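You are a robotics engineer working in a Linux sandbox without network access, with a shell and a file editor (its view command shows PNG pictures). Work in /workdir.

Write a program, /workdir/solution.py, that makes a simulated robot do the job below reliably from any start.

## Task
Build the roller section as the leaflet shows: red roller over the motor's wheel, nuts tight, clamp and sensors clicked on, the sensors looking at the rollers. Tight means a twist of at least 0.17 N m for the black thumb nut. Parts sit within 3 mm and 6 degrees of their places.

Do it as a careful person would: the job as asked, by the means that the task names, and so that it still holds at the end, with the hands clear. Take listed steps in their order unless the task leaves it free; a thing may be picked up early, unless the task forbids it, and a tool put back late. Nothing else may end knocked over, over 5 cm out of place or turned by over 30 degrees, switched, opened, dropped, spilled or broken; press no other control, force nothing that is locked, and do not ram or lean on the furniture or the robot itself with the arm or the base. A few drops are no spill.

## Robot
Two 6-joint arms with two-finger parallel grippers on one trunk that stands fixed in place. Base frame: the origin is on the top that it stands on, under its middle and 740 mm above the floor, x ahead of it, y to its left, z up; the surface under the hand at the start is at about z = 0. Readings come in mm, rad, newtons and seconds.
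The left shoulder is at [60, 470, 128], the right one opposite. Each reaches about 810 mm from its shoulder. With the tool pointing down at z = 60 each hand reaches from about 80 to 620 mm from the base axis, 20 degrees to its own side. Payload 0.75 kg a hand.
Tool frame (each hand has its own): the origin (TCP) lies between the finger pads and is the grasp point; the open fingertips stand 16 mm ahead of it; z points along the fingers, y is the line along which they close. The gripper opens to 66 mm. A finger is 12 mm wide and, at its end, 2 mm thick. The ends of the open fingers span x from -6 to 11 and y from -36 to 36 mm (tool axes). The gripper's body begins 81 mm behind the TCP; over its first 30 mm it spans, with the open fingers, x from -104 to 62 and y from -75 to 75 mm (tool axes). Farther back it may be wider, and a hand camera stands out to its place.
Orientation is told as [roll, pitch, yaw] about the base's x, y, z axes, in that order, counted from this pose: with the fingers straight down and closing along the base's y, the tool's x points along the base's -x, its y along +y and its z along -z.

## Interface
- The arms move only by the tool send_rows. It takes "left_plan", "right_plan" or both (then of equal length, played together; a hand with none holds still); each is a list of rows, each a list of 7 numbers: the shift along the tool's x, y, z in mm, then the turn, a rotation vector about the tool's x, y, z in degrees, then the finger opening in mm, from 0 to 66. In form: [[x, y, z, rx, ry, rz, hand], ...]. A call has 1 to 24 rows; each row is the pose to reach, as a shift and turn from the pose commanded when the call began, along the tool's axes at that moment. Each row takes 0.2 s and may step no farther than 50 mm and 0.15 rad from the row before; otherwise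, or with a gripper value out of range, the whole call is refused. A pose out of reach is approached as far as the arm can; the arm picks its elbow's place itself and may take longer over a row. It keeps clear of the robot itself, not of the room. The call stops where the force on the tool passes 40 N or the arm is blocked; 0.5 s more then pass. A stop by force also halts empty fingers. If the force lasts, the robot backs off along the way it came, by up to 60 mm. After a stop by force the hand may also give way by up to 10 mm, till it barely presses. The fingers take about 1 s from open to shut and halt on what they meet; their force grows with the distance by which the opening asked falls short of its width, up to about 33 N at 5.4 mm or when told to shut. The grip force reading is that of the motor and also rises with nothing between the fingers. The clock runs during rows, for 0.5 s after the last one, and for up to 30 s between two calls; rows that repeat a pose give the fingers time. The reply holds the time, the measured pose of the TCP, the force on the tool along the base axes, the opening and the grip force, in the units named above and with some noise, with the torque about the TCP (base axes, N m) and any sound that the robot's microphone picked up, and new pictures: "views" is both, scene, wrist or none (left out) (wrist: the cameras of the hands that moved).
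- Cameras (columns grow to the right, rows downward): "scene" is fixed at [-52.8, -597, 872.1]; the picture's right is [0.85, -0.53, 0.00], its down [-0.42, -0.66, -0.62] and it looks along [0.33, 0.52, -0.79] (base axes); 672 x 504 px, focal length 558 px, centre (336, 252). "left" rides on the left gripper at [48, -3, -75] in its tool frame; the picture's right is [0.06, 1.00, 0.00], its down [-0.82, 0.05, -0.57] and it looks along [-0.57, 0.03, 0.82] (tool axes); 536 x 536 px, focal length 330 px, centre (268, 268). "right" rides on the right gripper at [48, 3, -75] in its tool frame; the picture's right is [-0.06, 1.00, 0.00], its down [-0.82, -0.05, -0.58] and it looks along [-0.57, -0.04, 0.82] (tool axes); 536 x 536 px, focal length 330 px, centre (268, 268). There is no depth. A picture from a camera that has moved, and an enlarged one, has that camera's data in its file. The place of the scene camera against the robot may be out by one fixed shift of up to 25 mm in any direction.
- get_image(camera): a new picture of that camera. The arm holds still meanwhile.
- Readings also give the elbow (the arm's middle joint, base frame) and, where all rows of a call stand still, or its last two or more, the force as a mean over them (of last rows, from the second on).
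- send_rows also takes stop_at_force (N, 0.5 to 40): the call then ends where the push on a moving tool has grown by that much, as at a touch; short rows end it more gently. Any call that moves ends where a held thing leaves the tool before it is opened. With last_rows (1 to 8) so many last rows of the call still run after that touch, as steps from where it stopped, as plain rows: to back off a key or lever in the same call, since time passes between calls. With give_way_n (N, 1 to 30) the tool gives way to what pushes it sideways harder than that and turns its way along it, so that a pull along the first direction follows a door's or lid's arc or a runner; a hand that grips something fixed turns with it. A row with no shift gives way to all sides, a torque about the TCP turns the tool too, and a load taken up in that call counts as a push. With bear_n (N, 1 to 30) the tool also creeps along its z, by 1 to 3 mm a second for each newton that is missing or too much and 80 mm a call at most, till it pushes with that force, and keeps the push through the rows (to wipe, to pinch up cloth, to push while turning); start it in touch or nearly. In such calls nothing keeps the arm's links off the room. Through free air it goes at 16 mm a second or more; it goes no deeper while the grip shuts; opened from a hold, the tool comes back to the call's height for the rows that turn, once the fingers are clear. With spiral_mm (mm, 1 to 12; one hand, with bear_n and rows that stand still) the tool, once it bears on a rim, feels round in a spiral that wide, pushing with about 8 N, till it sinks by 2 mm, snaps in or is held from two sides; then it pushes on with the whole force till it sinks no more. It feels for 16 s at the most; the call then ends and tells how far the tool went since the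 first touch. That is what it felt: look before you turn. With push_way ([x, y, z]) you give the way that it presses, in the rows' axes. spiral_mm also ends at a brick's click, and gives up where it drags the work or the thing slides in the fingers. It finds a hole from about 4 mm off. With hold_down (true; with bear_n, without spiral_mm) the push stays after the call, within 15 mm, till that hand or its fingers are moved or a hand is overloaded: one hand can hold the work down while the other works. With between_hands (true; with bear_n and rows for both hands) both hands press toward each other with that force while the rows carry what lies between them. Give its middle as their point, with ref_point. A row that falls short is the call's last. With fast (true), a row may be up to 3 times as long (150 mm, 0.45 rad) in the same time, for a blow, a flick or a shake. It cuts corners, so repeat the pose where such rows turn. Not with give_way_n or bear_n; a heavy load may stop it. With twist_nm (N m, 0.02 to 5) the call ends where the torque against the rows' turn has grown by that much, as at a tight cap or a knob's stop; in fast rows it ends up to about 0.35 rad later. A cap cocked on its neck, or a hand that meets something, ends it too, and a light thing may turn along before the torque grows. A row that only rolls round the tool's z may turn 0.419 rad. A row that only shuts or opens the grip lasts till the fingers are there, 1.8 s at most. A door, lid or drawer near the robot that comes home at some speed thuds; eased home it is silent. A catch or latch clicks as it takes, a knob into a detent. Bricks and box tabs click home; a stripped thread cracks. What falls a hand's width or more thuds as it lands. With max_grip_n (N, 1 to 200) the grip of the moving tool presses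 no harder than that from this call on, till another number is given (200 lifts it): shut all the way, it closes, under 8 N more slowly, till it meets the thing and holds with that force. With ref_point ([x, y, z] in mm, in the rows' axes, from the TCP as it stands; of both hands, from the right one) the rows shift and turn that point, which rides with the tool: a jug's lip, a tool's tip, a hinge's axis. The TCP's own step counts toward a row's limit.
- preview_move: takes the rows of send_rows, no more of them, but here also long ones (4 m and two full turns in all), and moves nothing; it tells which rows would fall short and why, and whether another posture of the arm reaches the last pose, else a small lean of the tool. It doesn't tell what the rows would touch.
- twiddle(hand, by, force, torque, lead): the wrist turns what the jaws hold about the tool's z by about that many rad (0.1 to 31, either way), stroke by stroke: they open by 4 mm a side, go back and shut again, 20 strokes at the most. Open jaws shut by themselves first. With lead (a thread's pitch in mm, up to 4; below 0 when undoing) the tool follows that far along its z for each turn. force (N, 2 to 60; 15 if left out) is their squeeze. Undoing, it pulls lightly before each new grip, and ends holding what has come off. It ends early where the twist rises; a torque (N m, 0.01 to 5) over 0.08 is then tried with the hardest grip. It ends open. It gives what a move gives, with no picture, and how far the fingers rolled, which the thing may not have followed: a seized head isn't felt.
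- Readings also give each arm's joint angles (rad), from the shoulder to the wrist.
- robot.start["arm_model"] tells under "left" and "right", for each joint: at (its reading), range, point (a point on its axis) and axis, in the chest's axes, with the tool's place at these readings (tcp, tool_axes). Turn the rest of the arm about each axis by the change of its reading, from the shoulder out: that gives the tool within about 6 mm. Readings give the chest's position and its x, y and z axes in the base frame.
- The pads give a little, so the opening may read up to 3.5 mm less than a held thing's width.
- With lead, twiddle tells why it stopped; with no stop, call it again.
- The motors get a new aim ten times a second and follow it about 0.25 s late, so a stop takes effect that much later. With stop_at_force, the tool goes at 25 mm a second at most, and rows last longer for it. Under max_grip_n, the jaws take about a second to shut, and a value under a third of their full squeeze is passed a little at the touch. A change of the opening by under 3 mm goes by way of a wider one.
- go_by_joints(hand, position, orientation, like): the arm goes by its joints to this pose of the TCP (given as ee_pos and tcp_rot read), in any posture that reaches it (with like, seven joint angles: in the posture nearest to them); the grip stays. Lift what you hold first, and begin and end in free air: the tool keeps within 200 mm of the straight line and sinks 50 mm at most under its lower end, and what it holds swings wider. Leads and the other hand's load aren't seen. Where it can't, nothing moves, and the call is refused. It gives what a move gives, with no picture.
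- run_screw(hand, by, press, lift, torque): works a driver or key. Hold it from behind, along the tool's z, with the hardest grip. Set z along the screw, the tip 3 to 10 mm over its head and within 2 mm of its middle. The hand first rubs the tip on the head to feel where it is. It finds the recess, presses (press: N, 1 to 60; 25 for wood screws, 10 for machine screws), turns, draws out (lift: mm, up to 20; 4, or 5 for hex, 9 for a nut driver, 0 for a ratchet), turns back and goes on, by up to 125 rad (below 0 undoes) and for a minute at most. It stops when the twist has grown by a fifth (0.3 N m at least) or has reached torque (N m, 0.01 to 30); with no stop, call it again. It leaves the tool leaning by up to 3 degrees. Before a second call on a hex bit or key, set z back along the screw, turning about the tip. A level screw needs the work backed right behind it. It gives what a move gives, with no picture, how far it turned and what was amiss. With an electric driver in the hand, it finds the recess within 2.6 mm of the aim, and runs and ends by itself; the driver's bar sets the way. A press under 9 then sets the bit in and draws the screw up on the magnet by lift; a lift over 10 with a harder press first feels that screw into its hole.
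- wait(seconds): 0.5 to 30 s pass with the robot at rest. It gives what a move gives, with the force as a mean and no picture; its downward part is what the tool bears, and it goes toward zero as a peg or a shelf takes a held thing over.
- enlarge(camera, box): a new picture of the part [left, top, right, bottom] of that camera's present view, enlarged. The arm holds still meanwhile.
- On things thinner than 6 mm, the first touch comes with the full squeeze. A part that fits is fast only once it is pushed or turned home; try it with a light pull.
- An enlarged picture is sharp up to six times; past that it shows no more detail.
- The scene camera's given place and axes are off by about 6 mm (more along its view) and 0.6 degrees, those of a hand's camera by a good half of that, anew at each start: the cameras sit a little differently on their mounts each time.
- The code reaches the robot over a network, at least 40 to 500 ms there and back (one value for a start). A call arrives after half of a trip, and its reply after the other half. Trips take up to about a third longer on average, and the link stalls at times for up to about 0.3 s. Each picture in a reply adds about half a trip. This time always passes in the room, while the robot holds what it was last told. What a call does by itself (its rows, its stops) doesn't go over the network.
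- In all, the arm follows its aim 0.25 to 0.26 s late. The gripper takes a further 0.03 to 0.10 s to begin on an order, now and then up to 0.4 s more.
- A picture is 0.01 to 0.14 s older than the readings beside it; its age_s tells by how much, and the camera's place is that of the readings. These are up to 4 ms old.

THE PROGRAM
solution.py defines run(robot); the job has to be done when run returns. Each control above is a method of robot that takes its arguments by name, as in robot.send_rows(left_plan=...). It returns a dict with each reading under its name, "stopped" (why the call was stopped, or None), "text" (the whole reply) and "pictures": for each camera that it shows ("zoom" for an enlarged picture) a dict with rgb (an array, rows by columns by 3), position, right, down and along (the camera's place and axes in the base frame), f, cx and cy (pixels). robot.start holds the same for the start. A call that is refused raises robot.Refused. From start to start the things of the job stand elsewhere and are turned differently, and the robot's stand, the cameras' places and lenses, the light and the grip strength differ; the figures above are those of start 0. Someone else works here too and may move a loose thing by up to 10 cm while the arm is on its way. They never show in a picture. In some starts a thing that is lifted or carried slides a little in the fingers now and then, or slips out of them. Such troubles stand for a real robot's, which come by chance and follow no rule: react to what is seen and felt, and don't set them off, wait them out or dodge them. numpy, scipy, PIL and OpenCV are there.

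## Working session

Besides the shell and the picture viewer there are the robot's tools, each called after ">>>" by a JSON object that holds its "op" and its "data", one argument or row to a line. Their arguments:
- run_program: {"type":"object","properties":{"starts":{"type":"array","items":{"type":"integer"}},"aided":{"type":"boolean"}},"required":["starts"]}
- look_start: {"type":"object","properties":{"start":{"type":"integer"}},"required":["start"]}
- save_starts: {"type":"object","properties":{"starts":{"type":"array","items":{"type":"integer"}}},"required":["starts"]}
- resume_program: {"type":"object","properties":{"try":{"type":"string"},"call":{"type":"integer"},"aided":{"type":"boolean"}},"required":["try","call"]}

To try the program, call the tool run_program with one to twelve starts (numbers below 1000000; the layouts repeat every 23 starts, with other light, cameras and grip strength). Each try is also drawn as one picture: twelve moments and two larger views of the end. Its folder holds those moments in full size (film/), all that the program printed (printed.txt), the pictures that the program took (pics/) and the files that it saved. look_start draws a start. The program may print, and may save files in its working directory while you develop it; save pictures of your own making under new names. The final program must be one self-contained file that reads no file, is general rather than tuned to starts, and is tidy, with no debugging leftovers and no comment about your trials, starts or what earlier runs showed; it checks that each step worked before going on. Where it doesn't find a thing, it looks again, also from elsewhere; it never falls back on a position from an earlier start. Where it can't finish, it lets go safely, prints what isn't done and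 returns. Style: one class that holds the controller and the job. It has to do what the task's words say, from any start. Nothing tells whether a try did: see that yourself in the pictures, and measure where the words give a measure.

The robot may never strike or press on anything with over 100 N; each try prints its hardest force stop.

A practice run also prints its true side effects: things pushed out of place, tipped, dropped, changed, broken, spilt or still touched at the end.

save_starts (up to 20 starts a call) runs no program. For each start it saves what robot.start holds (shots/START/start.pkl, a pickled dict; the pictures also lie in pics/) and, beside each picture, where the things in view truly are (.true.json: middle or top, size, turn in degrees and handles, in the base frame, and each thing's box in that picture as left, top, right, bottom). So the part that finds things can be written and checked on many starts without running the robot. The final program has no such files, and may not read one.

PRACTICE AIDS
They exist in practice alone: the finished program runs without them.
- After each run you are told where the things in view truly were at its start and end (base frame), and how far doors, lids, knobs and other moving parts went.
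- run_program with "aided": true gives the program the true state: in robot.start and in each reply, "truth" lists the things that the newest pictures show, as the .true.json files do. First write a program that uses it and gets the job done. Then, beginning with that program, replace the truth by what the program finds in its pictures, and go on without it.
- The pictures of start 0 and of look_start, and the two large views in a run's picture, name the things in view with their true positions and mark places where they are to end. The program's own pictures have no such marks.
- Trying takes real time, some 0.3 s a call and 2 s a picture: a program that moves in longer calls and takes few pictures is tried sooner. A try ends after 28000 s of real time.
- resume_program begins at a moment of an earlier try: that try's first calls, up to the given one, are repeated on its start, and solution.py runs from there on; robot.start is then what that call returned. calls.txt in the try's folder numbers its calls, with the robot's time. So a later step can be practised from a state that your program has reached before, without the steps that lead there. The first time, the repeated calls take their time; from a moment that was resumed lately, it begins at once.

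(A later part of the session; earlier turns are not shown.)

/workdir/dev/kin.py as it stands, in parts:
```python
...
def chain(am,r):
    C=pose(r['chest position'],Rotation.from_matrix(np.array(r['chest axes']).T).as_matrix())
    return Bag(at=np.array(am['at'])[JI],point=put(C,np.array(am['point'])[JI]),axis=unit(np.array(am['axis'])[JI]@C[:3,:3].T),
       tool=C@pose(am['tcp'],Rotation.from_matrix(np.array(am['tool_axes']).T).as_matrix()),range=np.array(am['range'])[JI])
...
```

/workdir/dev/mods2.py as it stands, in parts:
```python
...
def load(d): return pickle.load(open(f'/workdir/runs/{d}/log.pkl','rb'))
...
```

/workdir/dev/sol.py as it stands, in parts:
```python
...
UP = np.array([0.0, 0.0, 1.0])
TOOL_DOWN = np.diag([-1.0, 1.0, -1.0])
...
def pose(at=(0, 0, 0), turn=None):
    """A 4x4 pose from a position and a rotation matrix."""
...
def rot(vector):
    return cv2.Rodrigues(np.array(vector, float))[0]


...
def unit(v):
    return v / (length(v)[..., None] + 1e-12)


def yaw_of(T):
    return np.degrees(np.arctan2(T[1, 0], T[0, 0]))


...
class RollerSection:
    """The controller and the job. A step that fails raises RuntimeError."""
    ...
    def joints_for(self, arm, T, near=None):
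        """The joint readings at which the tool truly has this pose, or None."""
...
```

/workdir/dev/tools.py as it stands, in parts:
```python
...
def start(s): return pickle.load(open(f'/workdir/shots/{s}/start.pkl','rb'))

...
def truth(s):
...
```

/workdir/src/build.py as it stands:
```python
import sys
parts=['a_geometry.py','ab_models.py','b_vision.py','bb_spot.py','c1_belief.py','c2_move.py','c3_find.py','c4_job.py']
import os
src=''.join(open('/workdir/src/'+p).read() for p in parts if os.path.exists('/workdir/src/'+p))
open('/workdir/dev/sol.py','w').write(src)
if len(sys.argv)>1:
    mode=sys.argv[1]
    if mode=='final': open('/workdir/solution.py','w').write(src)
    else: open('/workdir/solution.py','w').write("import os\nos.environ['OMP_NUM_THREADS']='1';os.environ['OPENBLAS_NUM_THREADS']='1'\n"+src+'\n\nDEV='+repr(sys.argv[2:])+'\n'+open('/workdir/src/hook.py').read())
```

```bash
cd /workdir/runs/016_start2; grep -v "pic \[.*plate\|fingers 32" dev.txt | cut -c1-200 | head -150
```

```text
#0 t=0 cpu=1 fetch nut 
#0 t=0 cpu=2 pick right nut cost 0.77 [207.57 -263.79 23.72 | -0.01 -0.02 43.80]
   pic [3] r rail sup 0.78 n 125 move [3.65 -2.85 0.38 | 0.11 0.04 -0.39] sd [0.50 0.40 0.51 | 0.25 0.18 0.16] sw 1.2 
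   pic [3] r sensor sup 0.60 n 87 move [2.84 -0.13 -0.53 | 0.15 -0.12 0.11] sd [0.23 0.35 0.49 | 0.22 0.23 0.47] sw -0.7 
   pic [3] r sensor sup 0.53 n 91 move [1.43 -2.39 -0.30 | 0.12 0.08 0.50] sd [0.31 0.24 0.47 | 0.23 0.22 0.43] sw 0.8 
   pic [3] r nut sup 0.90 n 38 move [-0.19 1.64 -0.40 | -0.02 0.01 -4.85] sd [0.18 0.07 0.49 | 0.24 0.24 1.30] sw -1.7 
   pic [3] r steel roller sup 0.05 n 42 move [-5.21 -5.16 1.12 | 0.00 0.01 2.80] sd [0.33 1.77 1.75 | 0.24 0.25 0.80] sw -0.1 
   pic [3] r steel roller sup 0.08 n 29 move [-3.83 -4.81 2.22 | -0.02 0.01 4.06] sd [0.39 1.78 1.33 | 0.23 0.25 0.65] sw 0.2 
   pic [3] r nut sup 0.90 n 38 move [-0.10 0.00 -0.31 | -0.02 0.01 -0.19] sd [0.17 0.07 0.46 | 0.23 0.24 0.93] sw -1.4 
   pic [5] r nut sup 0.91 n 42 move [-0.17 0.24 -0.45 | -0.08 -0.09 -0.04] sd [0.19 0.06 0.43 | 0.23 0.24 0.79] sw -0.9 
   pic [7] r nut sup 0.88 n 43 move [-0.27 0.37 -0.32 | 0.00 -0.15 -0.05] sd [0.19 0.06 0.38 | 0.22 0.23 0.66] sw -0.5 
   #8 servo 1 calls from [0.85 -0.44 -0.01 | 0.02 0.15 0.17] to [0.47 -0.26 -0.08 | 0.00 0.14 0.22]
   #9 fingers 0 -> 23.1 32.1
   pic [10] r nut sup 0.88 n 30 move [0.00 -0.41 -0.12 | -0.10 -0.15 -0.40] sd [0.19 0.08 0.35 | 0.35 0.33 1.14] sw -0.4 
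   picked True
#10 t=918 cpu=4 insert right  
   pic [13] r nut sup 0.89 n 28 move [-0.01 -0.05 -0.03 | 0.36 1.33 -0.57] sd [0.23 0.12 0.39 | 0.56 0.47 0.82] sw -0.6 
   pic [13] r nut sup 0.89 n 30 move [-0.37 0.00 -0.48 | 0.53 2.17 -0.82] sd [0.43 0.14 0.81 | 0.71 0.71 0.98] sw -0.2 wide
   held in plate [161.45 35.61 42.95 | 0.33 1.34 -0.55] F [-5.2, -6.5, -3.7] w 23.1
   pic [15] r nut sup 0.91 n 31 move [-0.06 0.03 -0.06 | 0.16 0.23 0.15] sd [0.20 0.09 0.35 | 0.44 0.38 0.64] sw -0.6 
   pic [15] r nut sup 0.91 n 31 move [-0.28 0.06 -0.36 | 0.32 0.73 0.35] sd [0.42 0.13 0.78 | 0.66 0.70 0.94] sw -0.3 wide
   held in plate [160.71 35.34 19.58 | 0.23 0.41 0.16] F [2.5, 2.3, 0.3] w 23.1
   #17 servo 2 calls from [-0.23 0.88 -2.59 | -0.41 0.23 -0.16] to [-0.20 -0.12 -2.92 | -0.70 0.22 0.18]
#17 t=932 cpu=6 dip right 6.414742725760171
   pic [19] r nut sup 0.91 n 29 move [-0.05 0.01 -0.06 | 0.07 0.14 -0.14] sd [0.18 0.08 0.32 | 0.38 0.33 0.55] sw -0.6 
   pic [19] r nut sup 0.91 n 30 move [-0.30 0.03 -0.41 | 0.16 0.64 -0.39] sd [0.42 0.13 0.79 | 0.66 0.70 0.95] sw -0.3 wide
   held in plate [159.84 34.85 15.39 | -0.03 0.46 -0.31] F [-2.1, -1.9, -0.9] w 23.1
#19 t=934 cpu=6 press right 4
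   pic [22] r nut sup 0.89 n 31 move [-0.05 0.01 -0.06 | 0.04 0.11 -0.13] sd [0.17 0.07 0.30 | 0.33 0.29 0.50] sw -0.6 
   pic [22] r nut sup 0.88 n 31 move [-0.33 0.01 -0.51 | 0.00 0.60 -0.70] sd [0.43 0.13 0.80 | 0.69 0.70 1.04] sw -0.1 wide
   held in plate [159.33 34.57 14.33 | -0.06 0.66 -0.50] F [2.2, 2.4, -2.2] w 23.1
turn 0 #23 tool [0.44 0.69 32.05 | 0.15 1.37 135.31] lag 0.017 M -0.04 w 23.1 31.0
   pic [26] r nut sup 0.89 n 44 move [-0.32 0.07 -2.04 | -0.05 0.18 -1.63] sd [0.21 0.08 0.45 | 0.38 0.35 0.94] sw -2.5 
nut z 12.334615912748598
  back #27 tool [0.86 0.10 30.46 | 0.53 0.20 -135.08] lag -0.010 M 0.0 w 32.2 0.1
turn 1 #29 tool [-0.89 -0.68 30.36 | 0.00 0.07 135.73] lag 0.109 M 0.04 w 23.6 9.6
  back #32 tool [1.36 1.83 29.50 | 0.42 0.07 -134.88] lag 0.013 M -0.03 w 31.7 0.0
turn 2 #34 tool [-0.19 -0.08 28.51 | 0.17 0.45 135.24] lag 0.035 M -0.02 w 23.6 9.7
  back #37 tool [-0.23 0.80 28.13 | 0.06 0.18 -134.96] lag 0.020 M -0.02 w 31.8 0.1
turn 3 #39 tool [-0.14 0.13 27.90 | 0.23 0.03 135.20] lag 0.050 M 0.04 w 23.9 9.7
   pic [42] r nut sup 0.92 n 42 move [-0.09 0.12 -1.01 | -0.01 0.47 0.71] sd [0.22 0.08 0.44 | 0.38 0.35 1.07] sw -1.9 
nut z 11.41135321126322
  back #43 tool [-0.56 1.08 28.07 | 0.33 0.03 -134.88] lag -0.019 M -0.02 w 31.7 0.1
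turn 4 #45 tool [0.21 0.24 27.85 | 0.23 -0.26 135.47] lag 0.110 M 0.05 w 23.8 10.1
  back #48 tool [-0.28 -0.26 28.63 | -0.10 -0.16 -134.72] lag 0.042 M 0.03 w 32.0 0.1
turn 5 #50 tool [-0.17 -0.08 28.40 | 0.42 0.05 135.28] lag 0.088 M 0.04 w 23.3 9.4
  back #53 tool [0.34 0.06 27.84 | 0.15 0.04 -135.07] lag 0.003 M 0.01 w 31.9 0.1
turn 6 #55 tool [-0.89 -0.60 27.45 | 0.13 0.36 135.16] lag 0.013 M 0.02 w 23.5 9.3
   pic [58] r nut sup 0.91 n 43 move [-0.01 0.13 -0.77 | 0.06 0.52 1.30] sd [0.22 0.08 0.42 | 0.37 0.34 1.06] sw -1.9 
nut z 10.69022186783847
  back #59 tool [-0.33 0.42 27.16 | 0.11 0.21 -135.06] lag -0.003 M 0.01 w 31.8 0.1
turn 7 #61 tool [-0.24 0.07 27.29 | 0.18 -0.08 135.34] lag 0.068 M 0.08 w 23.9 9.9
  back #64 tool [-0.46 0.82 27.45 | 0.12 -0.00 -134.70] lag 0.033 M -0.03 w 31.7 0.0
turn 8 #66 tool [0.23 0.55 26.98 | -0.06 0.16 135.35] lag 0.035 M 0.04 w 23.7 8.9
  back #69 tool [-1.17 0.14 27.98 | -0.14 0.18 -134.90] lag 0.034 M -0.01 w 31.7 0.1
turn 9 #71 tool [-0.81 -0.40 27.83 | 0.09 0.32 135.37] lag 0.046 M 0.09 w 23.9 9.8
   pic [74] r nut sup 0.91 n 43 move [-0.01 0.07 -0.74 | 0.04 0.52 1.83] sd [0.21 0.08 0.43 | 0.37 0.35 1.07] sw -1.9 
nut z 9.999828803825194
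  back #75 tool [-0.27 0.00 27.46 | -0.18 0.17 -134.92] lag 0.033 M 0.01 w 31.3 0.0
turn 10 #77 tool [-0.91 -0.88 27.09 | 0.29 0.45 135.16] lag 0.031 M 0.0 w 23.9 9.2
  back #80 tool [-0.82 0.32 26.03 | -0.04 -0.07 -135.03] lag -0.014 M -0.01 w 31.7 0.0
turn 11 #82 tool [-0.15 0.28 25.91 | 0.01 0.29 135.52] lag 0.066 M 0.05 w 23.9 9.3
  back #85 tool [-0.78 0.52 25.99 | -0.03 0.11 -135.01] lag 0.006 M -0.02 w 32.0 0.2
turn 12 #87 tool [-0.67 -0.50 25.47 | -0.20 0.28 135.64] lag 0.063 M 0.09 w 23.4 9.5
   pic [90] r nut sup 0.92 n 43 move [-0.02 0.09 -0.87 | 0.07 0.58 2.88] sd [0.22 0.08 0.43 | 0.37 0.35 1.06] sw -1.9 
nut z 9.205298436754997
  back #91 tool [-0.30 0.21 25.98 | 0.06 0.08 -134.91] lag 0.015 M -0.03 w 31.7 0.1
turn 13 #93 tool [-0.89 -0.41 25.89 | 0.03 0.32 135.27] lag 0.015 M 0.04 w 23.8 10.1
  back #96 tool [-0.21 0.61 26.16 | 0.04 -0.02 -134.90] lag 0.013 M 0.0 w 31.7 0.1
turn 14 #98 tool [-0.52 -0.01 26.03 | -0.01 0.49 135.39] lag 0.029 M 0.03 w 23.8 9.0
  back #101 tool [-0.15 1.27 25.77 | 0.17 0.18 -135.06] lag -0.005 M -0.01 w 31.6 0.0
turn 15 #103 tool [-0.60 -0.25 25.24 | 0.04 0.42 135.43] lag 0.048 M 0.09 w 24.0 9.5
   pic [106] r nut sup 0.89 n 42 move [-0.01 0.03 -0.80 | 0.06 0.52 2.41] sd [0.22 0.09 0.43 | 0.37 0.35 1.07] sw -1.7 
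nut z 8.469907798787025
  back #107 tool [0.54 0.70 25.36 | 0.25 0.11 -135.21] lag -0.033 M -0.05 w 31.6 0.0
turn 16 #109 tool [-0.86 -0.50 24.73 | -0.00 0.43 135.70] lag 0.089 M 0.11 w 23.6 9.9
  back #112 tool [-1.03 0.80 25.43 | -0.04 0.24 -135.05] lag 0.005 M -0.06 w 31.7 0.1
turn 17 #114 tool [-0.17 0.21 25.26 | -0.29 0.08 135.44] lag 0.019 M 0.02 w 24.0 9.5
  back #117 tool [-1.13 0.02 23.95 | -0.36 -0.19 -134.89] lag 0.014 M 0.0 w 31.6 0.1
turn 18 #119 tool [-0.59 -0.20 23.40 | -0.17 0.39 135.52] lag 0.037 M 0.04 w 23.7 9.9
   pic [122] r nut sup 0.89 n 42 move [0.01 -0.02 -0.69 | 0.04 0.52 2.20] sd [0.22 0.09 0.42 | 0.38 0.35 1.09] sw -1.6 
nut z 7.832775767514833
  back #123 tool [-0.74 -0.54 23.57 | 0.00 -0.10 -134.94] lag -0.005 M -0.02 w 31.5 0.2
turn 19 #125 tool [-1.33 -0.82 23.67 | 0.01 0.28 135.29] lag 0.016 M -0.03 w 23.7 9.2
  back #128 tool [-0.31 -0.35 24.90 | -0.03 -0.32 -135.23] lag -0.052 M -0.03 w 31.7 0.0
turn 20 #130 tool [-0.95 -0.46 24.58 | -0.05 0.40 135.26] lag 0.000 M 0.0 w 23.6 9.5
  back #133 tool [-1.21 -0.11 24.19 | -0.38 -0.11 -134.81] lag 0.035 M 0.05 w 31.9 0.0
turn 21 #135 tool [-1.09 -0.62 24.05 | -0.03 0.57 135.56] lag 0.051 M 0.03 w 23.8 9.5
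   pic [138] r nut sup 0.88 n 42 move [-0.01 0.01 -0.84 | 0.06 0.51 1.76] sd [0.22 0.09 0.43 | 0.38 0.35 1.10] sw -1.7 
nut z 7.0513387102844565
  back #139 tool [0.34 1.02 24.09 | 0.30 0.34 -135.12] lag -0.005 M -0.02 w 31.9 0.1
turn 22 #141 tool [-0.95 -0.70 23.82 | -0.03 0.35 135.82] lag 0.108 M 0.02 w 23.5 8.9
  back #144 tool [-0.84 -0.57 24.13 | -0.17 -0.22 -135.03] lag -0.010 M -0.01 w 31.5 0.0
turn 23 #146 tool [-0.75 -0.36 23.90 | -0.22 0.21 135.53] lag 0.035 M -0.02 w 23.7 9.4
  back #149 tool [-1.38 0.21 24.31 | -0.15 0.02 -134.93] lag 0.011 M -0.06 w 31.8 0.1
turn 24 #151 tool [-0.57 -0.37 23.77 | -0.32 0.34 136.02] lag 0.111 M 0.14 w 24.0 9.1
   pic [154] r nut sup 0.89 n 43 move [-0.03 0.01 -0.90 | -0.03 0.51 3.40] sd [0.22 0.09 0.43 | 0.38 0.35 1.09] sw -1.7 
nut z 6.21483885769318
  back #155 tool [-0.00 0.55 24.51 | 0.24 0.03 -134.98] lag -0.006 M -0.04 w 31.5 0.0
turn 25 #157 tool [-1.89 -2.03 23.58 | -0.03 0.83 136.73] lag 0.256 M 0.2 w 23.8 13.3
relaxed #158 tool [-2.02 -1.86 23.51 | -0.06 0.86 136.58] lag -0.037 M 0.0 w 23.8 13.4
   pic [160] r nut sup 0.91 n 43 move [0.03 -0.14 -0.11 | 0.22 0.62 11.68] sd [0.21 0.10 0.42 | 0.38 0.35 0.99] sw -1.5 
nut z 6.170510096306611
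hard #162 tool [-0.67 -0.45 23.35 | -0.29 -0.14 -134.84] lag 0.010 M -0.02 w 23.8 31.9
tight 1 q7 -1.395 #163 tool [-0.75 -0.47 23.41 | -0.20 -0.31 -134.97] lag 0.158 M 0.07 w 23.8 32.1
tight 2 q7 -1.389 #164 tool [-0.73 -0.49 23.40 | -0.20 -0.32 -135.29] lag 0.308 M 0.31 w 23.8 32.5
tight 3 q7 -1.375 #165 tool [-0.74 -0.48 23.41 | -0.25 -0.25 -136.18] lag 0.366 M 0.33 w 23.8 31.9
tight 4 q7 -1.351 #166 tool [-0.74 -0.47 23.33 | -0.25 -0.25 -137.56] lag 0.324 M 0.16 w 23.8 31.9
tight 5 q7 -1.335 #167 tool [-0.72 -0.44 23.36 | -0.20 -0.23 -138.45] lag 0.370 M 0.36 w 23.8 31.6
tight 6 q7 -1.316 #168 tool [-0.75 -0.49 23.40 | -0.25 -0.28 -139.56] lag 0.376 M 0.32 w 23.8 32.0
tight 7 q7 -1.293 #169 tool [-0.71 -0.48 23.41 | -0.21 -0.29 -140.87] lag 0.343 M 0.27 w 23.8 31.9
tight 8 q7 -1.274 #170 tool [-0.73 -0.46 23.42 | -0.25 -0.25 -141.98] lag 0.356 M 0.36 w 23.8 32.1
tight 9 q7 -1.248 #171 tool [-0.64 -0.58 23.40 | -0.22 -0.34 -143.42] lag 0.294 M 0.21 w 23.9 32.0
tight 10 q7 -1.236 #172 tool [-0.73 -0.56 23.40 | -0.24 -0.32 -144.12] lag 0.378 M 0.35 w 23.9 32.7
tight 11 q7 -1.215 #173 tool [-0.75 -0.49 23.39 | -0.25 -0.31 -145.32] lag 0.368 M 0.32 w 23.9 32.0
tight 12 q7 -1.189 #174 tool [-0.71 -0.48 23.41 | -0.21 -0.33 -146.80] lag 0.304 M 0.21 w 23.8 31.7
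tight 13 q7 -1.174 #175 tool [-0.71 -0.47 23.41 | -0.24 -0.29 -147.68] lag 0.361 M 0.29 w 23.8 31.8
tight 14 q7 -1.150 #176 tool [-0.81 -0.38 23.41 | -0.25 -0.28 -149.08] lag 0.312 M 0.33 w 23.8 32.1
tight 15 q7 -1.121 #177 tool [-0.74 -0.38 23.41 | -0.24 -0.29 -150.72] lag 0.223 M 0.17 w 23.8 31.5
tight 16 q7 -1.108 #178 tool [-0.83 -0.37 23.40 | -0.25 -0.30 -151.44] lag 0.299 M 0.3 w 23.8 31.7
tight 17 q7 -1.082 #179 tool [-0.76 -0.16 23.38 | -0.17 -0.22 -152.98] lag 0.228 M 0.16 w 23.8 32.5
tight 18 q7 -1.059 #180 tool [-0.92 -0.17 23.44 | -0.23 -0.15 -154.33] lag 0.200 M 0.25 w 23.7 31.9
tight 19 q7 -1.037 #181 tool [-0.93 -0.27 23.49 | -0.23 -0.32 -155.52] lag 0.178 M 0.09 w 23.8 31.8
tight 20 q7 -1.021 #182 tool [-0.84 -0.30 23.48 | -0.24 -0.32 -156.42] lag 0.225 M 0.2 w 23.2 32.2
tight 21 q7 -0.990 #183 tool [-0.91 -0.16 23.50 | -0.21 -0.29 -158.22] lag 0.105 M 0.08 w 23.2 32.0
tight 22 q7 -0.983 #184 tool [-0.80 -0.12 23.52 | -0.34 -0.22 -158.73] lag 0.239 M 0.17 w 23.2 32.0
tight 23 q7 -0.953 #185 tool [-0.77 -0.15 23.50 | -0.19 -0.37 -160.32] lag 0.133 M 0.2 w 22.8 32.5
tight 24 q7 -0.944 #186 tool [-0.84 -0.26 23.54 | -0.28 -0.42 -160.82] lag 0.254 M 0.27 w 22.8 32.0
tight 25 q7 -0.927 #187 tool [-0.80 -0.14 23.50 | -0.24 -0.35 -161.83] lag 0.281 M 0.18 w 22.8 32.0
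tight 26 q7 -0.911 #188 tool [-0.79 -0.10 23.51 | -0.21 -0.34 -162.70] lag 0.330 M 0.23 w 22.8 32.1
tight 27 q7 -0.895 #189 tool [-0.85 -0.28 23.48 | -0.22 -0.36 -163.64] lag 0.368 M 0.33 w 22.8 32.1
tight 28 q7 -0.881 #190 tool [-0.80 -0.21 23.50 | -0.24 -0.37 -164.45] lag 0.431 M 0.36 w 22.8 31.8
tight 29 q7 -0.855 #191 tool [-0.70 -0.36 23.54 | -0.15 -0.55 -165.84] lag 0.369 M 0.32 w 22.8 32.2
relaxed #192 tool [-0.71 -0.34 23.63 | -0.21 -0.48 -166.06] lag -0.031 M 0.03 w 22.8 32.1
   #193 fingers 34 -> 34.0 0.0
left errors [ 0.82  0.6   0.32 -1.75  0.16 -0.34] [-0.49 -0.25  0.05  0.01  0.74  0.06] [-0.05  0.03  0.    0.23] mount [0.19 -1.33 1.83 | 0.03 0.15 -0.28] drag [[2.0, -4.0, 5.9, -1.2, -2.8, 1.6], [0.
right errors [-1.14  0.53 -0.79  2.48  3.38 -2.48] [-0.23 -0.28 -0.01 -0.01 -0.27  0.07] [-0.    0.02  0.07 -0.32] mount [2.17 4.31 0.52 | -0.35 -0.04 -0.03] drag [[-0.9, -1.4, 6.6, 0.9, -2.3, -1.9], 
plate [299.82 40.88 13.21 | -0.00 -0.02 -90.48]
pink frame True [263.84 42.03 12.93 | 0.06 -0.15 -90.51] mounted [-0.84 -0.99 -0.27 | 0.13 -0.04 -0.04]
green frame True [333.67 39.96 12.43 | 0.02 0.37 -90.45] mounted [0.64 -1.14 -0.78 | -0.23 0.26 0.02]
rail True [303.17 -183.17 -1.63 | 0.18 -0.10 -0.89] 
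rail True [292.12 266.83 -1.57 | 0.09 0.09 177.63] 
stop True [509.86 429.16 -0.88 | 0.08 0.14 110.53] 
stop True [411.39 -422.53 0.05 | -0.09 0.11 92.05] 
red roller True [348.04 445.39 12.25 | -0.04 -0.02 102.48] 
clamp True [300.45 -406.96 0.55 | -0.04 -0.12 73.68] 
sensor True [260.93 -245.47 -0.33 | 0.10 -0.24 -92.48] 
sensor True [256.41 -324.89 0.13 | 0.35 0.07 -55.48] 
motor True [146.61 0.14 0.00 | 0.00 0.00 -89.52] 
steel roller False [340.51 -252.37 15.00 | 0.00 0.00 105.00] 
```

```bash
cd /workdir/runs; for r in 014_start0 014_start3 014_start4; do echo == $r; grep -n "==== step\|FAILED\|!!\| pick \|stopped\|Traceback" $r/dev.txt | cut -c1-170; done
```

```text
== 014_start0
62:==== step 0 motor call 77
66:#77 t=199 cpu=42 pick right motor cost 0.19 [179.89 -272.05 25.71 | -0.09 -0.08 108.51]
80:#92 t=228 cpu=44 pick left motor cost 1.95 [150.54 -14.42 25.00 | -0.00 -0.00 -90.02]
165:  !! insert: the motor doesn't go onto its seat
173:#190 t=375 cpu=56 pick left motor cost 1.94 [151.62 -13.71 25.00 | 0.00 0.00 -89.70]
258:  !! insert: the motor doesn't go onto its seat
259:FAILED 0 the motor doesn't go onto its seat
260:==== step 1 clamp call 264
269:  !! fetch: the clamp is out of reach
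273:  !! fetch: the clamp is out of reach
274:FAILED 1 the clamp is out of reach
275:==== step 2 green frame call 269
278:#269 t=490 cpu=70 pick right green frame cost 1.62 [473.33 -157.15 57.03 | 6.48 -6.29 88.50]
287:  !! insert: the right arm can't reach there
295:#289 t=526 cpu=72 pick right green frame cost 1.60 [473.15 -157.75 56.96 | 6.19 -6.33 88.55]
304:  !! insert: the right arm can't reach there
305:FAILED 2 the right arm can't reach there
306:==== step 3 pink frame call 301
314:#306 t=552 cpu=76 pick left pink frame cost 1.25 [489.48 205.93 55.34 | -0.01 -0.11 -87.67]
385:  !! insert: the pink frame doesn't go all the way down
393:#402 t=701 cpu=88 pick left pink frame cost 1.11 [488.86 209.69 56.00 | 0.00 0.00 -87.66]
492:  !! insert: the pink frame doesn't go onto its seat
493:FAILED 3 the pink frame doesn't go onto its seat
494:==== step 4 nut call 543
502:#549 t=916 cpu=103 pick right nut cost 0.66 [405.22 -282.55 21.84 | -0.01 -0.01 22.99]
536:   #574 twiddle: the arm has no room for the strokes fingers rolled: 0.052 / strokes: 3 / stopped: the arm has no room for the strokes
540:  !! inspect: the nut isn't seen in its place
541:FAILED 4 the nut isn't seen in its place
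542:==== step 18 sensor call 578
545:#578 t=1193 cpu=107 pick right sensor cost 0.74 [266.83 -305.91 25.61 | 0.09 -0.20 5.79]
558:  !! insert: the plate can't be made out
566:#598 t=1231 cpu=110 pick right sensor cost 0.74 [267.07 -302.45 26.00 | 0.00 0.00 6.51]
579:  !! insert: the plate can't be made out
580:FAILED 18 the plate can't be made out
581:==== step 19 sensor call 611
590:  !! fetch: the sensor is out of reach
594:  !! fetch: the sensor is out of reach
595:FAILED 19 the sensor is out of reach
== 014_start3
71:==== step 0 motor call 97
75:#97 t=235 cpu=46 pick right motor cost 0.16 [152.26 -196.20 24.32 | 0.11 -0.04 107.50]
89:#112 t=264 cpu=48 pick left motor cost 1.94 [150.32 -13.36 25.00 | 0.00 0.00 -89.96]
189:  !! insert: the motor doesn't go onto its seat
197:#240 t=454 cpu=62 pick left motor cost 1.95 [149.83 -14.58 25.00 | -0.00 -0.00 -90.41]
292:  !! insert: the motor doesn't go onto its seat
293:FAILED 0 the motor doesn't go onto its seat
294:==== step 1 clamp call 330
303:  !! fetch: the clamp is out of reach
307:  !! fetch: the clamp is out of reach
308:FAILED 1 the clamp is out of reach
309:==== step 2 green frame call 335
312:#335 t=592 cpu=78 pick right green frame cost 1.49 [476.48 -118.82 56.85 | 5.72 -6.52 86.27]
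416:  !! insert: the green frame doesn't go onto its seat
419:  !! set_down: the right arm can't reach there
420:  !! free_hands: the right arm can't reach there
421:FAILED 2 the right arm can't reach there
422:==== step 3 pink frame call 505
425:  !! set_down: the right arm can't reach there
426:  !! free_hands: the right arm can't reach there
429:  !! set_down: the right arm can't reach there
430:  !! free_hands: the right arm can't reach there
431:FAILED 3 the right arm can't reach there
432:==== step 4 nut call 505
435:  !! set_down: the right arm can't reach there
436:  !! free_hands: the right arm can't reach there
439:  !! set_down: the right arm can't reach there
440:  !! free_hands: the right arm can't reach there
441:FAILED 4 the right arm can't reach there
442:==== step 18 sensor call 505
445:  !! set_down: the right arm can't reach there
446:  !! free_hands: the right arm can't reach there
449:  !! set_down: the right arm can't reach there
450:  !! free_hands: the right arm can't reach there
451:FAILED 18 the right arm can't reach there
452:==== step 19 sensor call 505
455:  !! set_down: the right arm can't reach there
456:  !! free_hands: the right arm can't reach there
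459:  !! set_down: the right arm can't reach there
460:  !! free_hands: the right arm can't reach there
461:FAILED 19 the right arm can't reach there
464:  !! set_down: the right arm can't reach there
465:  !! free_hands: the right arm can't reach there
466:Traceback (most recent call last):
== 014_start4
60:==== step 0 motor call 77
64:#77 t=211 cpu=36 pick right motor cost 0.21 [144.61 -242.99 24.36 | 0.07 -0.02 106.89]
69:#80 t=223 cpu=38 pick right motor cost 0.12 [129.03 -184.67 24.51 | 0.19 -0.38 106.26]
83:#95 t=253 cpu=40 pick left motor cost 1.91 [151.18 -14.48 25.00 | 0.00 0.00 -89.87]
128:  !! insert: the motor doesn't go all the way down
136:#142 t=339 cpu=46 pick left motor cost 1.92 [150.01 -15.10 25.00 | 0.00 0.00 -89.99]
165:  !! insert: the motor doesn't go all the way down
166:FAILED 0 the motor doesn't go all the way down
167:==== step 1 clamp call 166
176:  !! fetch: the clamp is out of reach
180:  !! fetch: the clamp is out of reach
181:FAILED 1 the clamp is out of reach
182:==== step 2 green frame call 171
185:#171 t=391 cpu=53 pick right green frame cost 1.45 [477.81 -150.97 55.31 | 6.11 -6.36 86.12]
298:==== step 3 pink frame call 351
301:#351 t=699 cpu=69 pick left pink frame cost 0.45 [482.59 253.88 55.48 | 0.10 -0.06 -94.13]
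410:  !! insert: the pink frame doesn't go onto its seat
418:#509 t=973 cpu=86 pick left pink frame cost 0.41 [480.91 257.82 56.00 | -0.00 -0.00 -94.08]
527:  !! insert: the pink frame doesn't go onto its seat
528:FAILED 3 the pink frame doesn't go onto its seat
529:==== step 4 nut call 665
537:#671 t=1250 cpu=105 pick right nut cost 0.95 [425.44 -294.49 21.80 | 0.01 0.00 16.58]
562:   #693 twiddle: the grip shut on nothing fingers rolled: 3.543 / strokes: 3 / stopped: the grip shut on nothing
566:  !! inspect: the nut isn't seen in its place
567:FAILED 4 the nut isn't seen in its place
568:==== step 14 rail call 697
571:#697 t=1334 cpu=111 pick left rail cost 1.00 [333.25 264.81 18.64 | -0.08 0.00 7.65]
687:  !! insert: the rail doesn't go onto its seat
695:#810 t=1537 cpu=128 pick left rail cost 0.96 [332.16 268.25 19.00 | 0.00 0.00 7.97]
787:  !! insert: the rail doesn't go onto its seat
788:FAILED 14 the rail doesn't go onto its seat
789:==== step 18 sensor call 890
797:#896 t=1691 cpu=141 pick right sensor cost 0.66 [359.95 -432.41 25.59 | 0.03 -0.05 -14.95]
838:==== step 19 sensor call 935
842:  !! fetch: the sensor is out of reach
846:  !! fetch: the sensor is out of reach
847:FAILED 19 the sensor is out of reach
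```

```bash
cd /workdir/src && python build.py && cd ../dev && cat > t30.py <<'EOF'
from tools import *
class R: pass
r=R(); r.start=start(0); job=RollerSection(r)
arm=job.arms[1]
print(arm.chain.point, arm.chain.limits)
for d in (480,520,550,580,600,620,640):
    row=[]
    for tilt in (0,8,16,24,32):
        s=''
        for z in (30,70,110,150,190):
            u=unit(np.array([0.45,0.89,0])); at=arm.chain.point[1]*(1,1,0)+u*d+UP*z
            at=np.array([60,-470,0.])+u*d+UP*z
            T=pose(at,rot(np.cross(u,UP)*np.radians(tilt))@TOOL_DOWN)
            q=job.joints_for(arm,T); s+=' %4s'%('-' if q is None else '%.2f'%q[2])
        row.append(s)
    print(d,' |'.join(row))
for s in range(23):
    T=truth(s); d={}
    for n,P in T: d.setdefault(n,[]).append(P)
    st=start(s)
    pl=[t for f in glob.glob(f'/workdir/shots/{s}/pics/*.true.json') for t in json.load(open(f))['things'] if 'plate' in t['name']]
    print(s, pl[0]['centre'] if pl else None, pl[0]['yaw'] if pl else None, [(n,d[n][0][:2,3].round().tolist(),round(yaw_of(d[n][0]))) for n in ('green frame','pink frame','motor','clamp') if n in d], job.arms[0].chain.point[1].round() if s==0 else '', st['chest position'])
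EOF
python t30.py
```

```text
[[  60.  -469.8   79.9]
 [  60.  -469.8  127.9]
 [ 137.9 -372.2  407.1]
 [ 262.8 -216.   411.3]
 [ 325.2 -137.9  413.3]
 [ 324.1 -139.3  308.6]] [[-3.05  3.05]
 [-1.82  1.22]
 [ 0.03  3.11]
 [-3.05  3.05]
 [-1.83  2.2 ]
 [-3.05  3.05]]
480  1.45 1.39 1.32 1.22 1.09 | 1.60 1.54 1.47 1.38 1.26 | 1.74 1.69 1.62 1.53 1.43 | 1.86 1.82 1.75 1.67 1.57 | 1.98 1.94 1.88 1.80 1.71
520  1.21 1.15 1.06 0.93 0.76 | 1.38 1.33 1.25 1.14 1.01 | 1.54 1.49 1.42 1.33 1.21 | 1.68 1.63 1.57 1.49 1.38 | 1.81 1.77 1.71 1.63 1.54
550  0.99 0.91 0.79 0.61    - | 1.20 1.13 1.04 0.92 0.75 | 1.37 1.32 1.24 1.14 1.01 | 1.53 1.48 1.42 1.33 1.22 | 1.66 1.62 1.57 1.49 1.39
580  0.67 0.54    -    -    - | 0.97 0.89 0.78 0.59    - | 1.19 1.13 1.04 0.92 0.75 | 1.36 1.31 1.24 1.14 1.02 | 1.51 1.47 1.41 1.33 1.22
600     -    -    -    -    - | 0.77 0.67 0.48    -    - | 1.04 0.97 0.87 0.72 0.45 | 1.24 1.18 1.11 1.00 0.85 | 1.40 1.36 1.29 1.21 1.10
620     -    -    -    -    - | 0.46    -    -    -    - | 0.86 0.78 0.64 0.35    - | 1.10 1.04 0.95 0.83 0.63 | 1.28 1.23 1.17 1.07 0.95
640     -    -    -    -    - |    -    -    -    -    - | 0.62 0.48    -    -    - | 0.94 0.86 0.76 0.58    - | 1.15 1.10 1.02 0.91 0.76
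0 None None [('green frame', [471.0, -161.0], -92), ('pink frame', [488.0, 209.0], -88), ('motor', [172.0, -265.0], -73), ('clamp', [208.0, -378.0], -110)] [ 60. 470. 128.] [0.0, 0.2, 127.9]
1 None None [('green frame', [470.0, -182.0], -89), ('pink frame', [476.0, 222.0], -91), ('motor', [144.0, -252.0], -118), ('clamp', [331.0, -437.0], -124)]  [-0.0, -0.0, 127.9]
2 None None [('green frame', [481.0, -171.0], -94), ('pink frame', [489.0, 214.0], -91), ('motor', [124.0, -185.0], -103)]  [0.0, 0.0, 128.1]
3 None None [('green frame', [474.0, -126.0], -93), ('pink frame', [472.0, 263.0], -92), ('motor', [149.0, -187.0], -72)]  [0.1, 0.2, 128.0]
4 None None [('green frame', [483.0, -147.0], -93), ('pink frame', [484.0, 265.0], -93), ('motor', [148.0, -234.0], -73), ('clamp', [301.0, -420.0], -62)]  [-0.2, 0.2, 128.1]
5 None None [('green frame', [476.0, -171.0], -92), ('pink frame', [473.0, 214.0], -87), ('motor', [133.0, -203.0], -86)]  [-0.1, -0.0, 127.9]
6 None None [('green frame', [467.0, -139.0], -90), ('pink frame', [474.0, 238.0], -91), ('motor', [171.0, -299.0], -103), ('clamp', [267.0, -412.0], -94)]  [-0.0, -0.0, 127.8]
7 None None [('green frame', [472.0, -143.0], -88), ('pink frame', [473.0, 236.0], -92), ('motor', [206.0, -302.0], -95), ('clamp', [261.0, -424.0], -84)]  [-0.2, 0.0, 127.9]
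8 None None [('green frame', [473.0, -206.0], -88), ('pink frame', [469.0, 187.0], -91), ('motor', [132.0, -275.0], -64), ('clamp', [197.0, -447.0], -102)]  [-0.2, 0.1, 128.1]
9 None None [('green frame', [468.0, -161.0], -91), ('pink frame', [487.0, 230.0], -88), ('motor', [161.0, -247.0], -88), ('clamp', [206.0, -433.0], -95)]  [-0.1, -0.2, 128.1]
10 None None [('green frame', [473.0, -152.0], -91), ('pink frame', [478.0, 228.0], -87), ('motor', [137.0, -221.0], -103), ('clamp', [130.0, -357.0], -118)]  [0.2, 0.0, 128.0]
11 None None [('green frame', [482.0, -117.0], -91), ('pink frame', [480.0, 260.0], -86), ('motor', [235.0, -285.0], -74), ('clamp', [135.0, -303.0], -96)]  [0.1, -0.1, 127.8]
12 None None [('green frame', [480.0, -155.0], -90), ('pink frame', [472.0, 212.0], -90), ('motor', [123.0, -280.0], -58), ('clamp', [221.0, -313.0], -91)]  [0.0, -0.0, 127.9]
13 None None [('green frame', [467.0, -188.0], -90), ('pink frame', [474.0, 227.0], -92), ('motor', [115.0, -186.0], -76), ('clamp', [189.0, -391.0], -88)]  [0.1, 0.0, 127.9]
14 None None [('green frame', [470.0, -124.0], -92), ('pink frame', [474.0, 254.0], -90), ('motor', [183.0, -274.0], -115), ('clamp', [208.0, -411.0], -103)]  [0.0, -0.0, 127.9]
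15 None None [('green frame', [476.0, -146.0], -92), ('pink frame', [477.0, 249.0], -94), ('motor', [192.0, -278.0], -107), ('clamp', [263.0, -268.0], -82)]  [0.0, -0.1, 128.0]
16 None None [('green frame', [480.0, -155.0], -90), ('pink frame', [480.0, 221.0], -90), ('motor', [213.0, -311.0], -127), ('clamp', [325.0, -413.0], -77)]  [0.1, 0.0, 127.9]
17 None None [('green frame', [467.0, -228.0], -91), ('pink frame', [473.0, 187.0], -90), ('motor', [161.0, -238.0], -92), ('clamp', [174.0, -387.0], -97)]  [-0.1, -0.1, 128.0]
18 None None [('green frame', [479.0, -144.0], -92), ('pink frame', [469.0, 235.0], -91), ('motor', [258.0, -272.0], -76), ('clamp', [276.0, -388.0], -99)]  [0.2, -0.0, 128.0]
19 None None [('green frame', [483.0, -119.0], -91), ('pink frame', [474.0, 254.0], -87), ('motor', [193.0, -273.0], -70), ('clamp', [281.0, -394.0], -121)]  [-0.1, 0.0, 128.1]
20 None None [('green frame', [490.0, -121.0], -93), ('pink frame', [479.0, 245.0], -92), ('motor', [211.0, -281.0], -62), ('clamp', [239.0, -435.0], -73)]  [-0.1, 0.0, 128.1]
21 None None [('green frame', [476.0, -146.0], -91), ('pink frame', [480.0, 235.0], -90), ('motor', [163.0, -208.0], -84), ('clamp', [191.0, -286.0], -83)]  [0.0, -0.0, 128.1]
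22 None None [('green frame', [478.0, -186.0], -92), ('pink frame', [477.0, 181.0], -90), ('motor', [210.0, -343.0], -123), ('clamp', [277.0, -434.0], -66)]  [-0.1, 0.1, 127.8]
```

```bash
cd /workdir/runs; sed -n 275,305p 014_start0/dev.txt | cut -c1-190; sed -n 182,297p 014_start4/dev.txt | grep -v "pic \[" | cut -c1-190
```

```text
==== step 2 green frame call 269
#269 t=490 cpu=69 free_hands
#269 t=490 cpu=69 fetch green frame 
#269 t=490 cpu=70 pick right green frame cost 1.62 [473.33 -157.15 57.03 | 6.48 -6.29 88.50]
   pic [273] r green frame sup 0.87 n 145 move [-0.38 0.06 0.45 | -0.42 0.06 0.09] sd [0.43 0.07 0.54 | 0.10 0.23 0.06] sw -0.4 
   pic [275] r green frame sup 0.79 n 173 move [0.03 -0.37 -0.16 | -0.01 0.00 0.03] sd [0.38 0.06 0.47 | 0.07 0.20 0.04] sw -0.9 
   pic [277] r green frame sup 0.82 n 179 move [0.00 -0.41 -0.28 | 0.24 0.10 -0.01] sd [0.21 0.06 0.25 | 0.07 0.14 0.04] sw -2.2 
   #282 servo 5 calls from [-0.39 1.13 -0.25 | 0.24 -0.52 0.00] to [-0.29 0.00 0.27 | 0.11 -0.70 -0.10]
   #283 fingers 0 -> 7.5 33.0
   pic [284] r green frame sup 0.77 n 143 move [0.05 -0.53 -0.08 | 0.05 0.23 -0.08] sd [0.35 0.07 0.24 | 0.09 0.19 0.05] sw -1.4 
   picked True
#284 t=517 cpu=71 insert right  
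  !! insert: the right arm can't reach there
#284 t=517 cpu=71 free_hands
#284 t=517 cpu=71 set_down right 
   pic [286] r green frame sup 0.78 n 142 move [-0.25 -0.06 -0.10 | -0.06 0.27 0.03] sd [0.36 0.07 0.27 | 0.09 0.21 0.05] sw -1.2 
   pic [286] r green frame sup 0.93 n 148 move [2.56 0.13 -3.81 | -0.05 -1.25 -0.08] sd [0.56 0.07 0.46 | 0.09 0.21 0.04] sw 1.3 wide
#287 t=523 cpu=72 release right 
   #288 fingers 18.0 -> 17.6 0.0
#289 t=526 cpu=72 fetch green frame 
#289 t=526 cpu=72 pick right green frame cost 1.60 [473.15 -157.75 56.96 | 6.19 -6.33 88.55]
   pic [291] r green frame sup 0.87 n 152 move [-1.37 -0.20 0.40 | -0.21 0.10 -0.02] sd [0.40 0.06 0.46 | 0.11 0.20 0.05] sw -0.3 
   pic [293] r green frame sup 0.79 n 165 move [-0.17 -0.25 -0.38 | -0.32 -0.05 0.08] sd [0.35 0.06 0.40 | 0.07 0.18 0.04] sw -0.6 
   pic [295] r green frame sup 0.79 n 176 move [-0.39 -0.59 -0.27 | 0.20 0.10 -0.02] sd [0.38 0.07 0.33 | 0.07 0.15 0.04] sw -1.7 
   #299 servo 4 calls from [-0.13 0.71 -2.94 | 0.02 0.04 -0.12] to [-0.21 0.13 0.38 | -0.04 0.03 0.16]
   #300 fingers 0 -> 7.6 33.2
   pic [301] r green frame sup 0.79 n 144 move [0.32 0.05 -0.18 | 0.59 0.04 -0.04] sd [0.48 0.08 0.31 | 0.09 0.15 0.05] sw -1.2 
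   picked True
#301 t=542 cpu=74 insert right  
  !! insert: the right arm can't reach there
FAILED 2 the right arm can't reach there
==== step 2 green frame call 171
#171 t=391 cpu=52 free_hands
#171 t=391 cpu=52 fetch green frame 
#171 t=391 cpu=53 pick right green frame cost 1.45 [477.81 -150.97 55.31 | 6.11 -6.36 86.12]
   #181 servo 2 calls from [0.75 -0.70 -0.06 | -0.10 0.02 -0.13] to [0.15 0.29 0.73 | 0.24 -0.05 -0.04]
   #182 fingers 0 -> 7.6 25.0
   picked True
#183 t=416 cpu=54 insert right  
   held in plate [1.34 37.04 33.31 | -0.01 -0.67 0.09] F [-3.3, -5.2, -6.1] w 7.6
   held in plate [-1.27 38.17 15.80 | -0.18 0.19 0.25] F [5.8, 9.6, -0.8] w 7.6
   #193 servo 5 calls from [-3.36 -1.04 1.21 | -0.19 -0.18 -0.25] to [-1.16 0.12 -3.21 | -0.39 -0.98 -0.03]
   held in plate [0.43 34.42 19.43 | -0.84 0.39 0.01] F [8.4, 13.8, 2.0] w 7.6
   #208 servo 14 calls from [-0.25 0.83 -2.42 | -0.40 -0.83 -0.01] to [0.04 1.29 -3.42 | -0.22 -1.26 0.16]
#208 t=461 cpu=56 dip right 6.94211916883981
   held in plate [2.42 32.51 15.73 | -1.37 0.27 -0.20] F [1.9, 3.0, 0.8] w 7.6
#210 t=462 cpu=57 dip right -4.518422349041666
   held in plate [4.17 32.37 15.79 | -1.35 0.23 -0.16] F [9.5, 15.0, 0.9] w 7.6
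   #226 servo 14 calls from [1.31 4.39 1.23 | -0.24 -1.35 0.16] to [-1.46 -0.06 0.87 | -0.16 -1.57 -0.00]
   held in plate [0.56 34.20 16.09 | -1.48 0.10 0.05] F [10.6, 17.7, 2.7] w 7.6
   #241 servo 14 calls from [-0.69 0.67 0.94 | -0.12 -1.48 -0.05] to [-0.43 1.01 1.45 | 0.16 -0.49 0.01]
#241 t=516 cpu=59 dip right 2.0481544820453284
   held in plate [3.39 33.86 18.24 | -0.46 -0.00 0.01] F [-2.9, -5.3, -2.8] w 7.6
#243 t=518 cpu=59 dip right -1.272404011647403
   held in plate [4.36 33.39 18.71 | -0.24 0.09 -0.09] F [8.8, 15.3, 1.1] w 7.6
   #251 servo 6 calls from [1.41 3.74 -1.70 | -0.09 -0.24 0.09] to [-0.87 -0.13 -2.62 | -0.19 -0.35 0.06]
   held in plate [1.10 35.03 19.47 | -0.20 0.18 0.01] F [5.4, 9.2, 0.7] w 7.6
   #266 servo 14 calls from [-0.22 0.59 -2.47 | -0.18 -0.20 -0.01] to [-0.29 0.68 -1.72 | -0.29 -0.28 0.04]
#266 t=557 cpu=60 dip right 5.222617118436013
   held in plate [2.79 34.10 16.27 | -0.35 -0.15 -0.01] F [8.9, 13.6, 3.4] w 7.6
#268 t=558 cpu=61 dip right -3.6606388880469574
   held in plate [4.11 33.30 18.47 | -0.28 0.02 -0.05] F [7.2, 12.1, 0.5] w 7.6
   #283 servo 13 calls from [1.46 4.81 -1.46 | -0.02 -0.28 0.05] to [-0.25 0.01 -2.18 | -0.25 -0.47 -0.03]
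   held in plate [-2.52 34.29 18.03 | -0.36 0.77 0.06] F [-5.5, -10.8, -4.2] w 7.6
   #296 servo 12 calls from [0.33 -1.05 -1.00 | -0.77 -0.35 -0.06] to [-0.85 -0.63 -3.53 | -0.08 -0.54 -0.08]
#296 t=607 cpu=63 dip right 7.031688246327121
   held in plate [-0.05 34.47 15.56 | -0.68 0.20 0.08] F [7.8, 13.7, 2.9] w 7.6
#298 t=609 cpu=63 dip right -4.490062925846798
   held in plate [0.08 34.26 18.52 | -0.46 0.68 0.04] F [2.1, 3.2, -3.3] w 7.6
   #308 servo 8 calls from [-0.32 0.76 -1.49 | -0.68 -0.46 -0.04] to [-1.26 -0.22 -3.17 | -0.23 -0.89 0.03]
#308 t=627 cpu=64 dip right 6.682387936849494
   held in plate [1.01 33.41 15.33 | -1.08 0.22 -0.09] F [-1.2, -3.3, -1.4] w 7.6
#310 t=629 cpu=65 dip right -4.793575409798688
   held in plate [2.20 32.55 15.64 | -1.03 0.21 -0.11] F [8.7, 15.9, 1.9] w 7.6
   #326 servo 14 calls from [2.04 2.39 1.38 | -0.22 -1.02 0.11] to [-1.21 -0.95 -1.23 | -0.36 -0.68 -0.03]
   held in plate [-1.33 35.38 18.21 | -0.62 1.02 0.11] F [8.1, 13.5, 1.0] w 7.5
   #341 servo 14 calls from [-0.41 -0.29 -1.16 | -1.03 -0.61 -0.11] to [-0.75 -0.01 -0.51 | -0.27 -0.92 0.05]
#341 t=682 cpu=67 dip right 4.027158743301786
   held in plate [-0.36 35.15 14.91 | -0.69 0.15 -0.07] F [10.9, 17.0, 3.4] w 7.5
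#344 t=688 cpu=68 press right 6
   held in plate [-1.33 33.90 -0.50 | 0.71 0.68 -0.02] F [3.7, 7.7, -2.1] w 7.5
#347 t=692 cpu=68 release right plate
   #348 fingers 18.0 -> 17.6 0.0
#349 t=697 cpu=68 inspect right green frame
```

```bash
cd /workdir/dev; sed -n 953,1018p ../runs/014_start2/dev.txt | grep "sensor" | cut -c1-150 | head -12; sed -n 545,556p ../runs/014_start0/dev.txt | cut -c1-150; sed -n 797,812p ../runs/014_start4/dev.txt | cut -c1-150
```

```text
==== step 18 sensor call 869
#869 t=1414 cpu=168 fetch sensor 
#869 t=1414 cpu=168 pick right sensor cost 0.80 [259.42 -323.49 26.01 | 0.43 -0.21 34.80]
   pic [872] r sensor sup 0.69 n 90 move [-1.19 -0.09 -0.41 | 0.15 -0.03 -1.81] sd [0.12 0.21 0.61 | 0.23 0.24 0.40] sw 0.1 
   pic [872] r sensor sup 0.69 n 90 move [0.01 0.08 -0.12 | 0.10 -0.02 -0.04] sd [0.11 0.17 0.51 | 0.21 0.23 0.29] sw 0.5 
   pic [874] r sensor sup 0.71 n 110 move [0.59 -0.06 -0.07 | 0.09 -0.00 0.14] sd [0.11 0.19 0.42 | 0.19 0.22 0.23] sw 1.1 
   pic [876] r sensor sup 0.68 n 121 move [0.21 0.40 0.12 | 0.07 -0.01 0.12] sd [0.10 0.18 0.33 | 0.18 0.21 0.20] sw 0.8 
   pic [878] r sensor sup 0.64 n 102 move [0.14 0.08 -0.10 | 0.08 -0.05 0.51] sd [0.15 0.19 0.28 | 0.26 0.31 0.35] sw 0.7 
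   pic [881] r sensor sup 0.76 n 101 move [0.01 0.06 -0.01 | -0.03 -0.02 0.05] sd [0.19 0.18 0.29 | 0.29 0.41 0.32] sw 1.0 
   pic [881] r sensor sup 0.77 n 101 move [0.08 0.22 -0.46 | -0.27 -0.08 0.10] sd [0.21 0.25 0.45 | 0.30 0.47 0.38] sw 1.4 wide
   pic [883] r sensor sup 0.78 n 103 move [0.04 0.05 -0.12 | -0.06 -0.07 -0.05] sd [0.14 0.14 0.24 | 0.21 0.31 0.25] sw 0.9 
   pic [883] r sensor sup 0.78 n 103 move [0.19 0.32 -0.85 | -0.37 -0.30 -0.28] sd [0.22 0.25 0.44 | 0.32 0.48 0.39] sw 1.4 wide
#578 t=1193 cpu=107 pick right sensor cost 0.74 [266.83 -305.91 25.61 | 0.09 -0.20 5.79]
   pic [581] r sensor sup 0.57 n 59 move [-2.50 1.05 -0.92 | -0.14 -0.01 0.50] sd [0.38 0.49 0.66 | 0.24 0.23 0.52] sw 0.1 
   pic [581] r sensor sup 0.70 n 88 move [-2.67 -0.12 0.09 | 0.23 0.02 0.62] sd [0.12 0.21 0.56 | 0.23 0.24 0.42] sw -1.5 
   pic [581] r nut sup 0.83 n 18 move [1.87 1.75 -0.57 | 0.02 0.16 -2.55] sd [0.46 0.18 0.60 | 0.25 0.25 2.15] sw -2.0 
   pic [581] r sensor sup 0.67 n 88 move [-0.01 0.02 0.10 | 0.15 0.01 0.03] sd [0.11 0.18 0.48 | 0.21 0.23 0.31] sw -1.5 
   pic [583] r sensor sup 0.66 n 109 move [-0.35 0.22 0.06 | 0.09 0.07 0.07] sd [0.11 0.19 0.40 | 0.20 0.22 0.26] sw -0.5 
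   pic [585] r sensor sup 0.67 n 116 move [-0.53 -0.09 -0.10 | 0.22 -0.00 -0.04] sd [0.11 0.20 0.33 | 0.17 0.20 0.22] sw 0.7 
   #587 servo 2 calls from [0.22 -0.78 0.09 | -0.24 -0.06 -0.14] to [-0.15 -0.64 -0.40 | -0.06 0.15 -0.08]
   #588 fingers 0 -> 24.9 33.4
   pic [589] r sensor sup 0.72 n 100 move [-0.55 0.40 0.18 | 0.37 -0.01 -0.31] sd [0.15 0.19 0.28 | 0.22 0.30 0.34] sw 1.3 
   picked True
#589 t=1212 cpu=109 insert right  
#896 t=1691 cpu=141 pick right sensor cost 0.66 [359.95 -432.41 25.59 | 0.03 -0.05 -14.95]
   pic [899] r sensor sup 0.69 n 88 move [1.53 0.61 -0.81 | 0.18 0.03 -1.05] sd [0.13 0.20 0.60 | 0.23 0.24 0.39] sw -0.7 
   pic [899] r nut sup 0.86 n 25 move [-0.10 -1.20 -1.12 | -0.22 0.23 -3.21] sd [0.23 0.22 0.59 | 0.24 0.25 1.46] sw -1.0 
   pic [899] r sensor sup 0.69 n 87 move [-0.01 0.11 -0.23 | 0.11 0.03 0.02] sd [0.11 0.17 0.49 | 0.20 0.23 0.28] sw -0.3 
   pic [901] r sensor sup 0.68 n 107 move [-0.12 0.34 0.09 | 0.13 0.01 0.04] sd [0.11 0.18 0.40 | 0.18 0.22 0.23] sw 0.2 
   pic [903] r sensor sup 0.70 n 123 move [0.16 -0.13 -0.05 | 0.10 0.05 0.07] sd [0.10 0.17 0.32 | 0.16 0.21 0.20] sw 0.1 
   #906 servo 3 calls from [-2.10 1.63 1.20 | 0.05 -0.28 0.29] to [0.35 -0.19 0.93 | 0.08 -1.25 -0.04]
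   #907 fingers 0 -> 25.3 24.4
   pic [908] r sensor sup 0.69 n 102 move [-0.35 0.67 -0.02 | 0.14 0.08 0.21] sd [0.14 0.18 0.29 | 0.22 0.30 0.34] sw 0.6 
   picked True
#908 t=1712 cpu=142 insert right  
   pic [911] r plate sup 0.93 n 166 move [-0.42 0.58 -0.04 | -0.02 -0.12 0.08] sd [0.09 0.08 0.20 | 0.11 0.06 0.04] sw -0.1 
   pic [911] r sensor sup 0.70 n 102 move [-0.11 -0.67 -1.08 | -0.08 -0.03 0.12] sd [0.22 0.19 0.31 | 0.30 0.47 0.36] sw -0.1 
   pic [911] r sensor sup 0.72 n 102 move [0.11 0.01 -2.61 | -0.27 -0.19 0.68] sd [0.22 0.26 0.46 | 0.33 0.49 0.40] sw 1.4 wide
   held in plate [76.92 62.96 100.36 | 0.21 0.69 0.70] F [-10.2, -14.3, -4.9] w 25.2
   pic [913] r plate sup 0.92 n 130 move [-0.03 -0.11 0.07 | -0.04 -0.03 -0.03] sd [0.10 0.13 0.30 | 0.11 0.07 0.04] sw -0.1 
```

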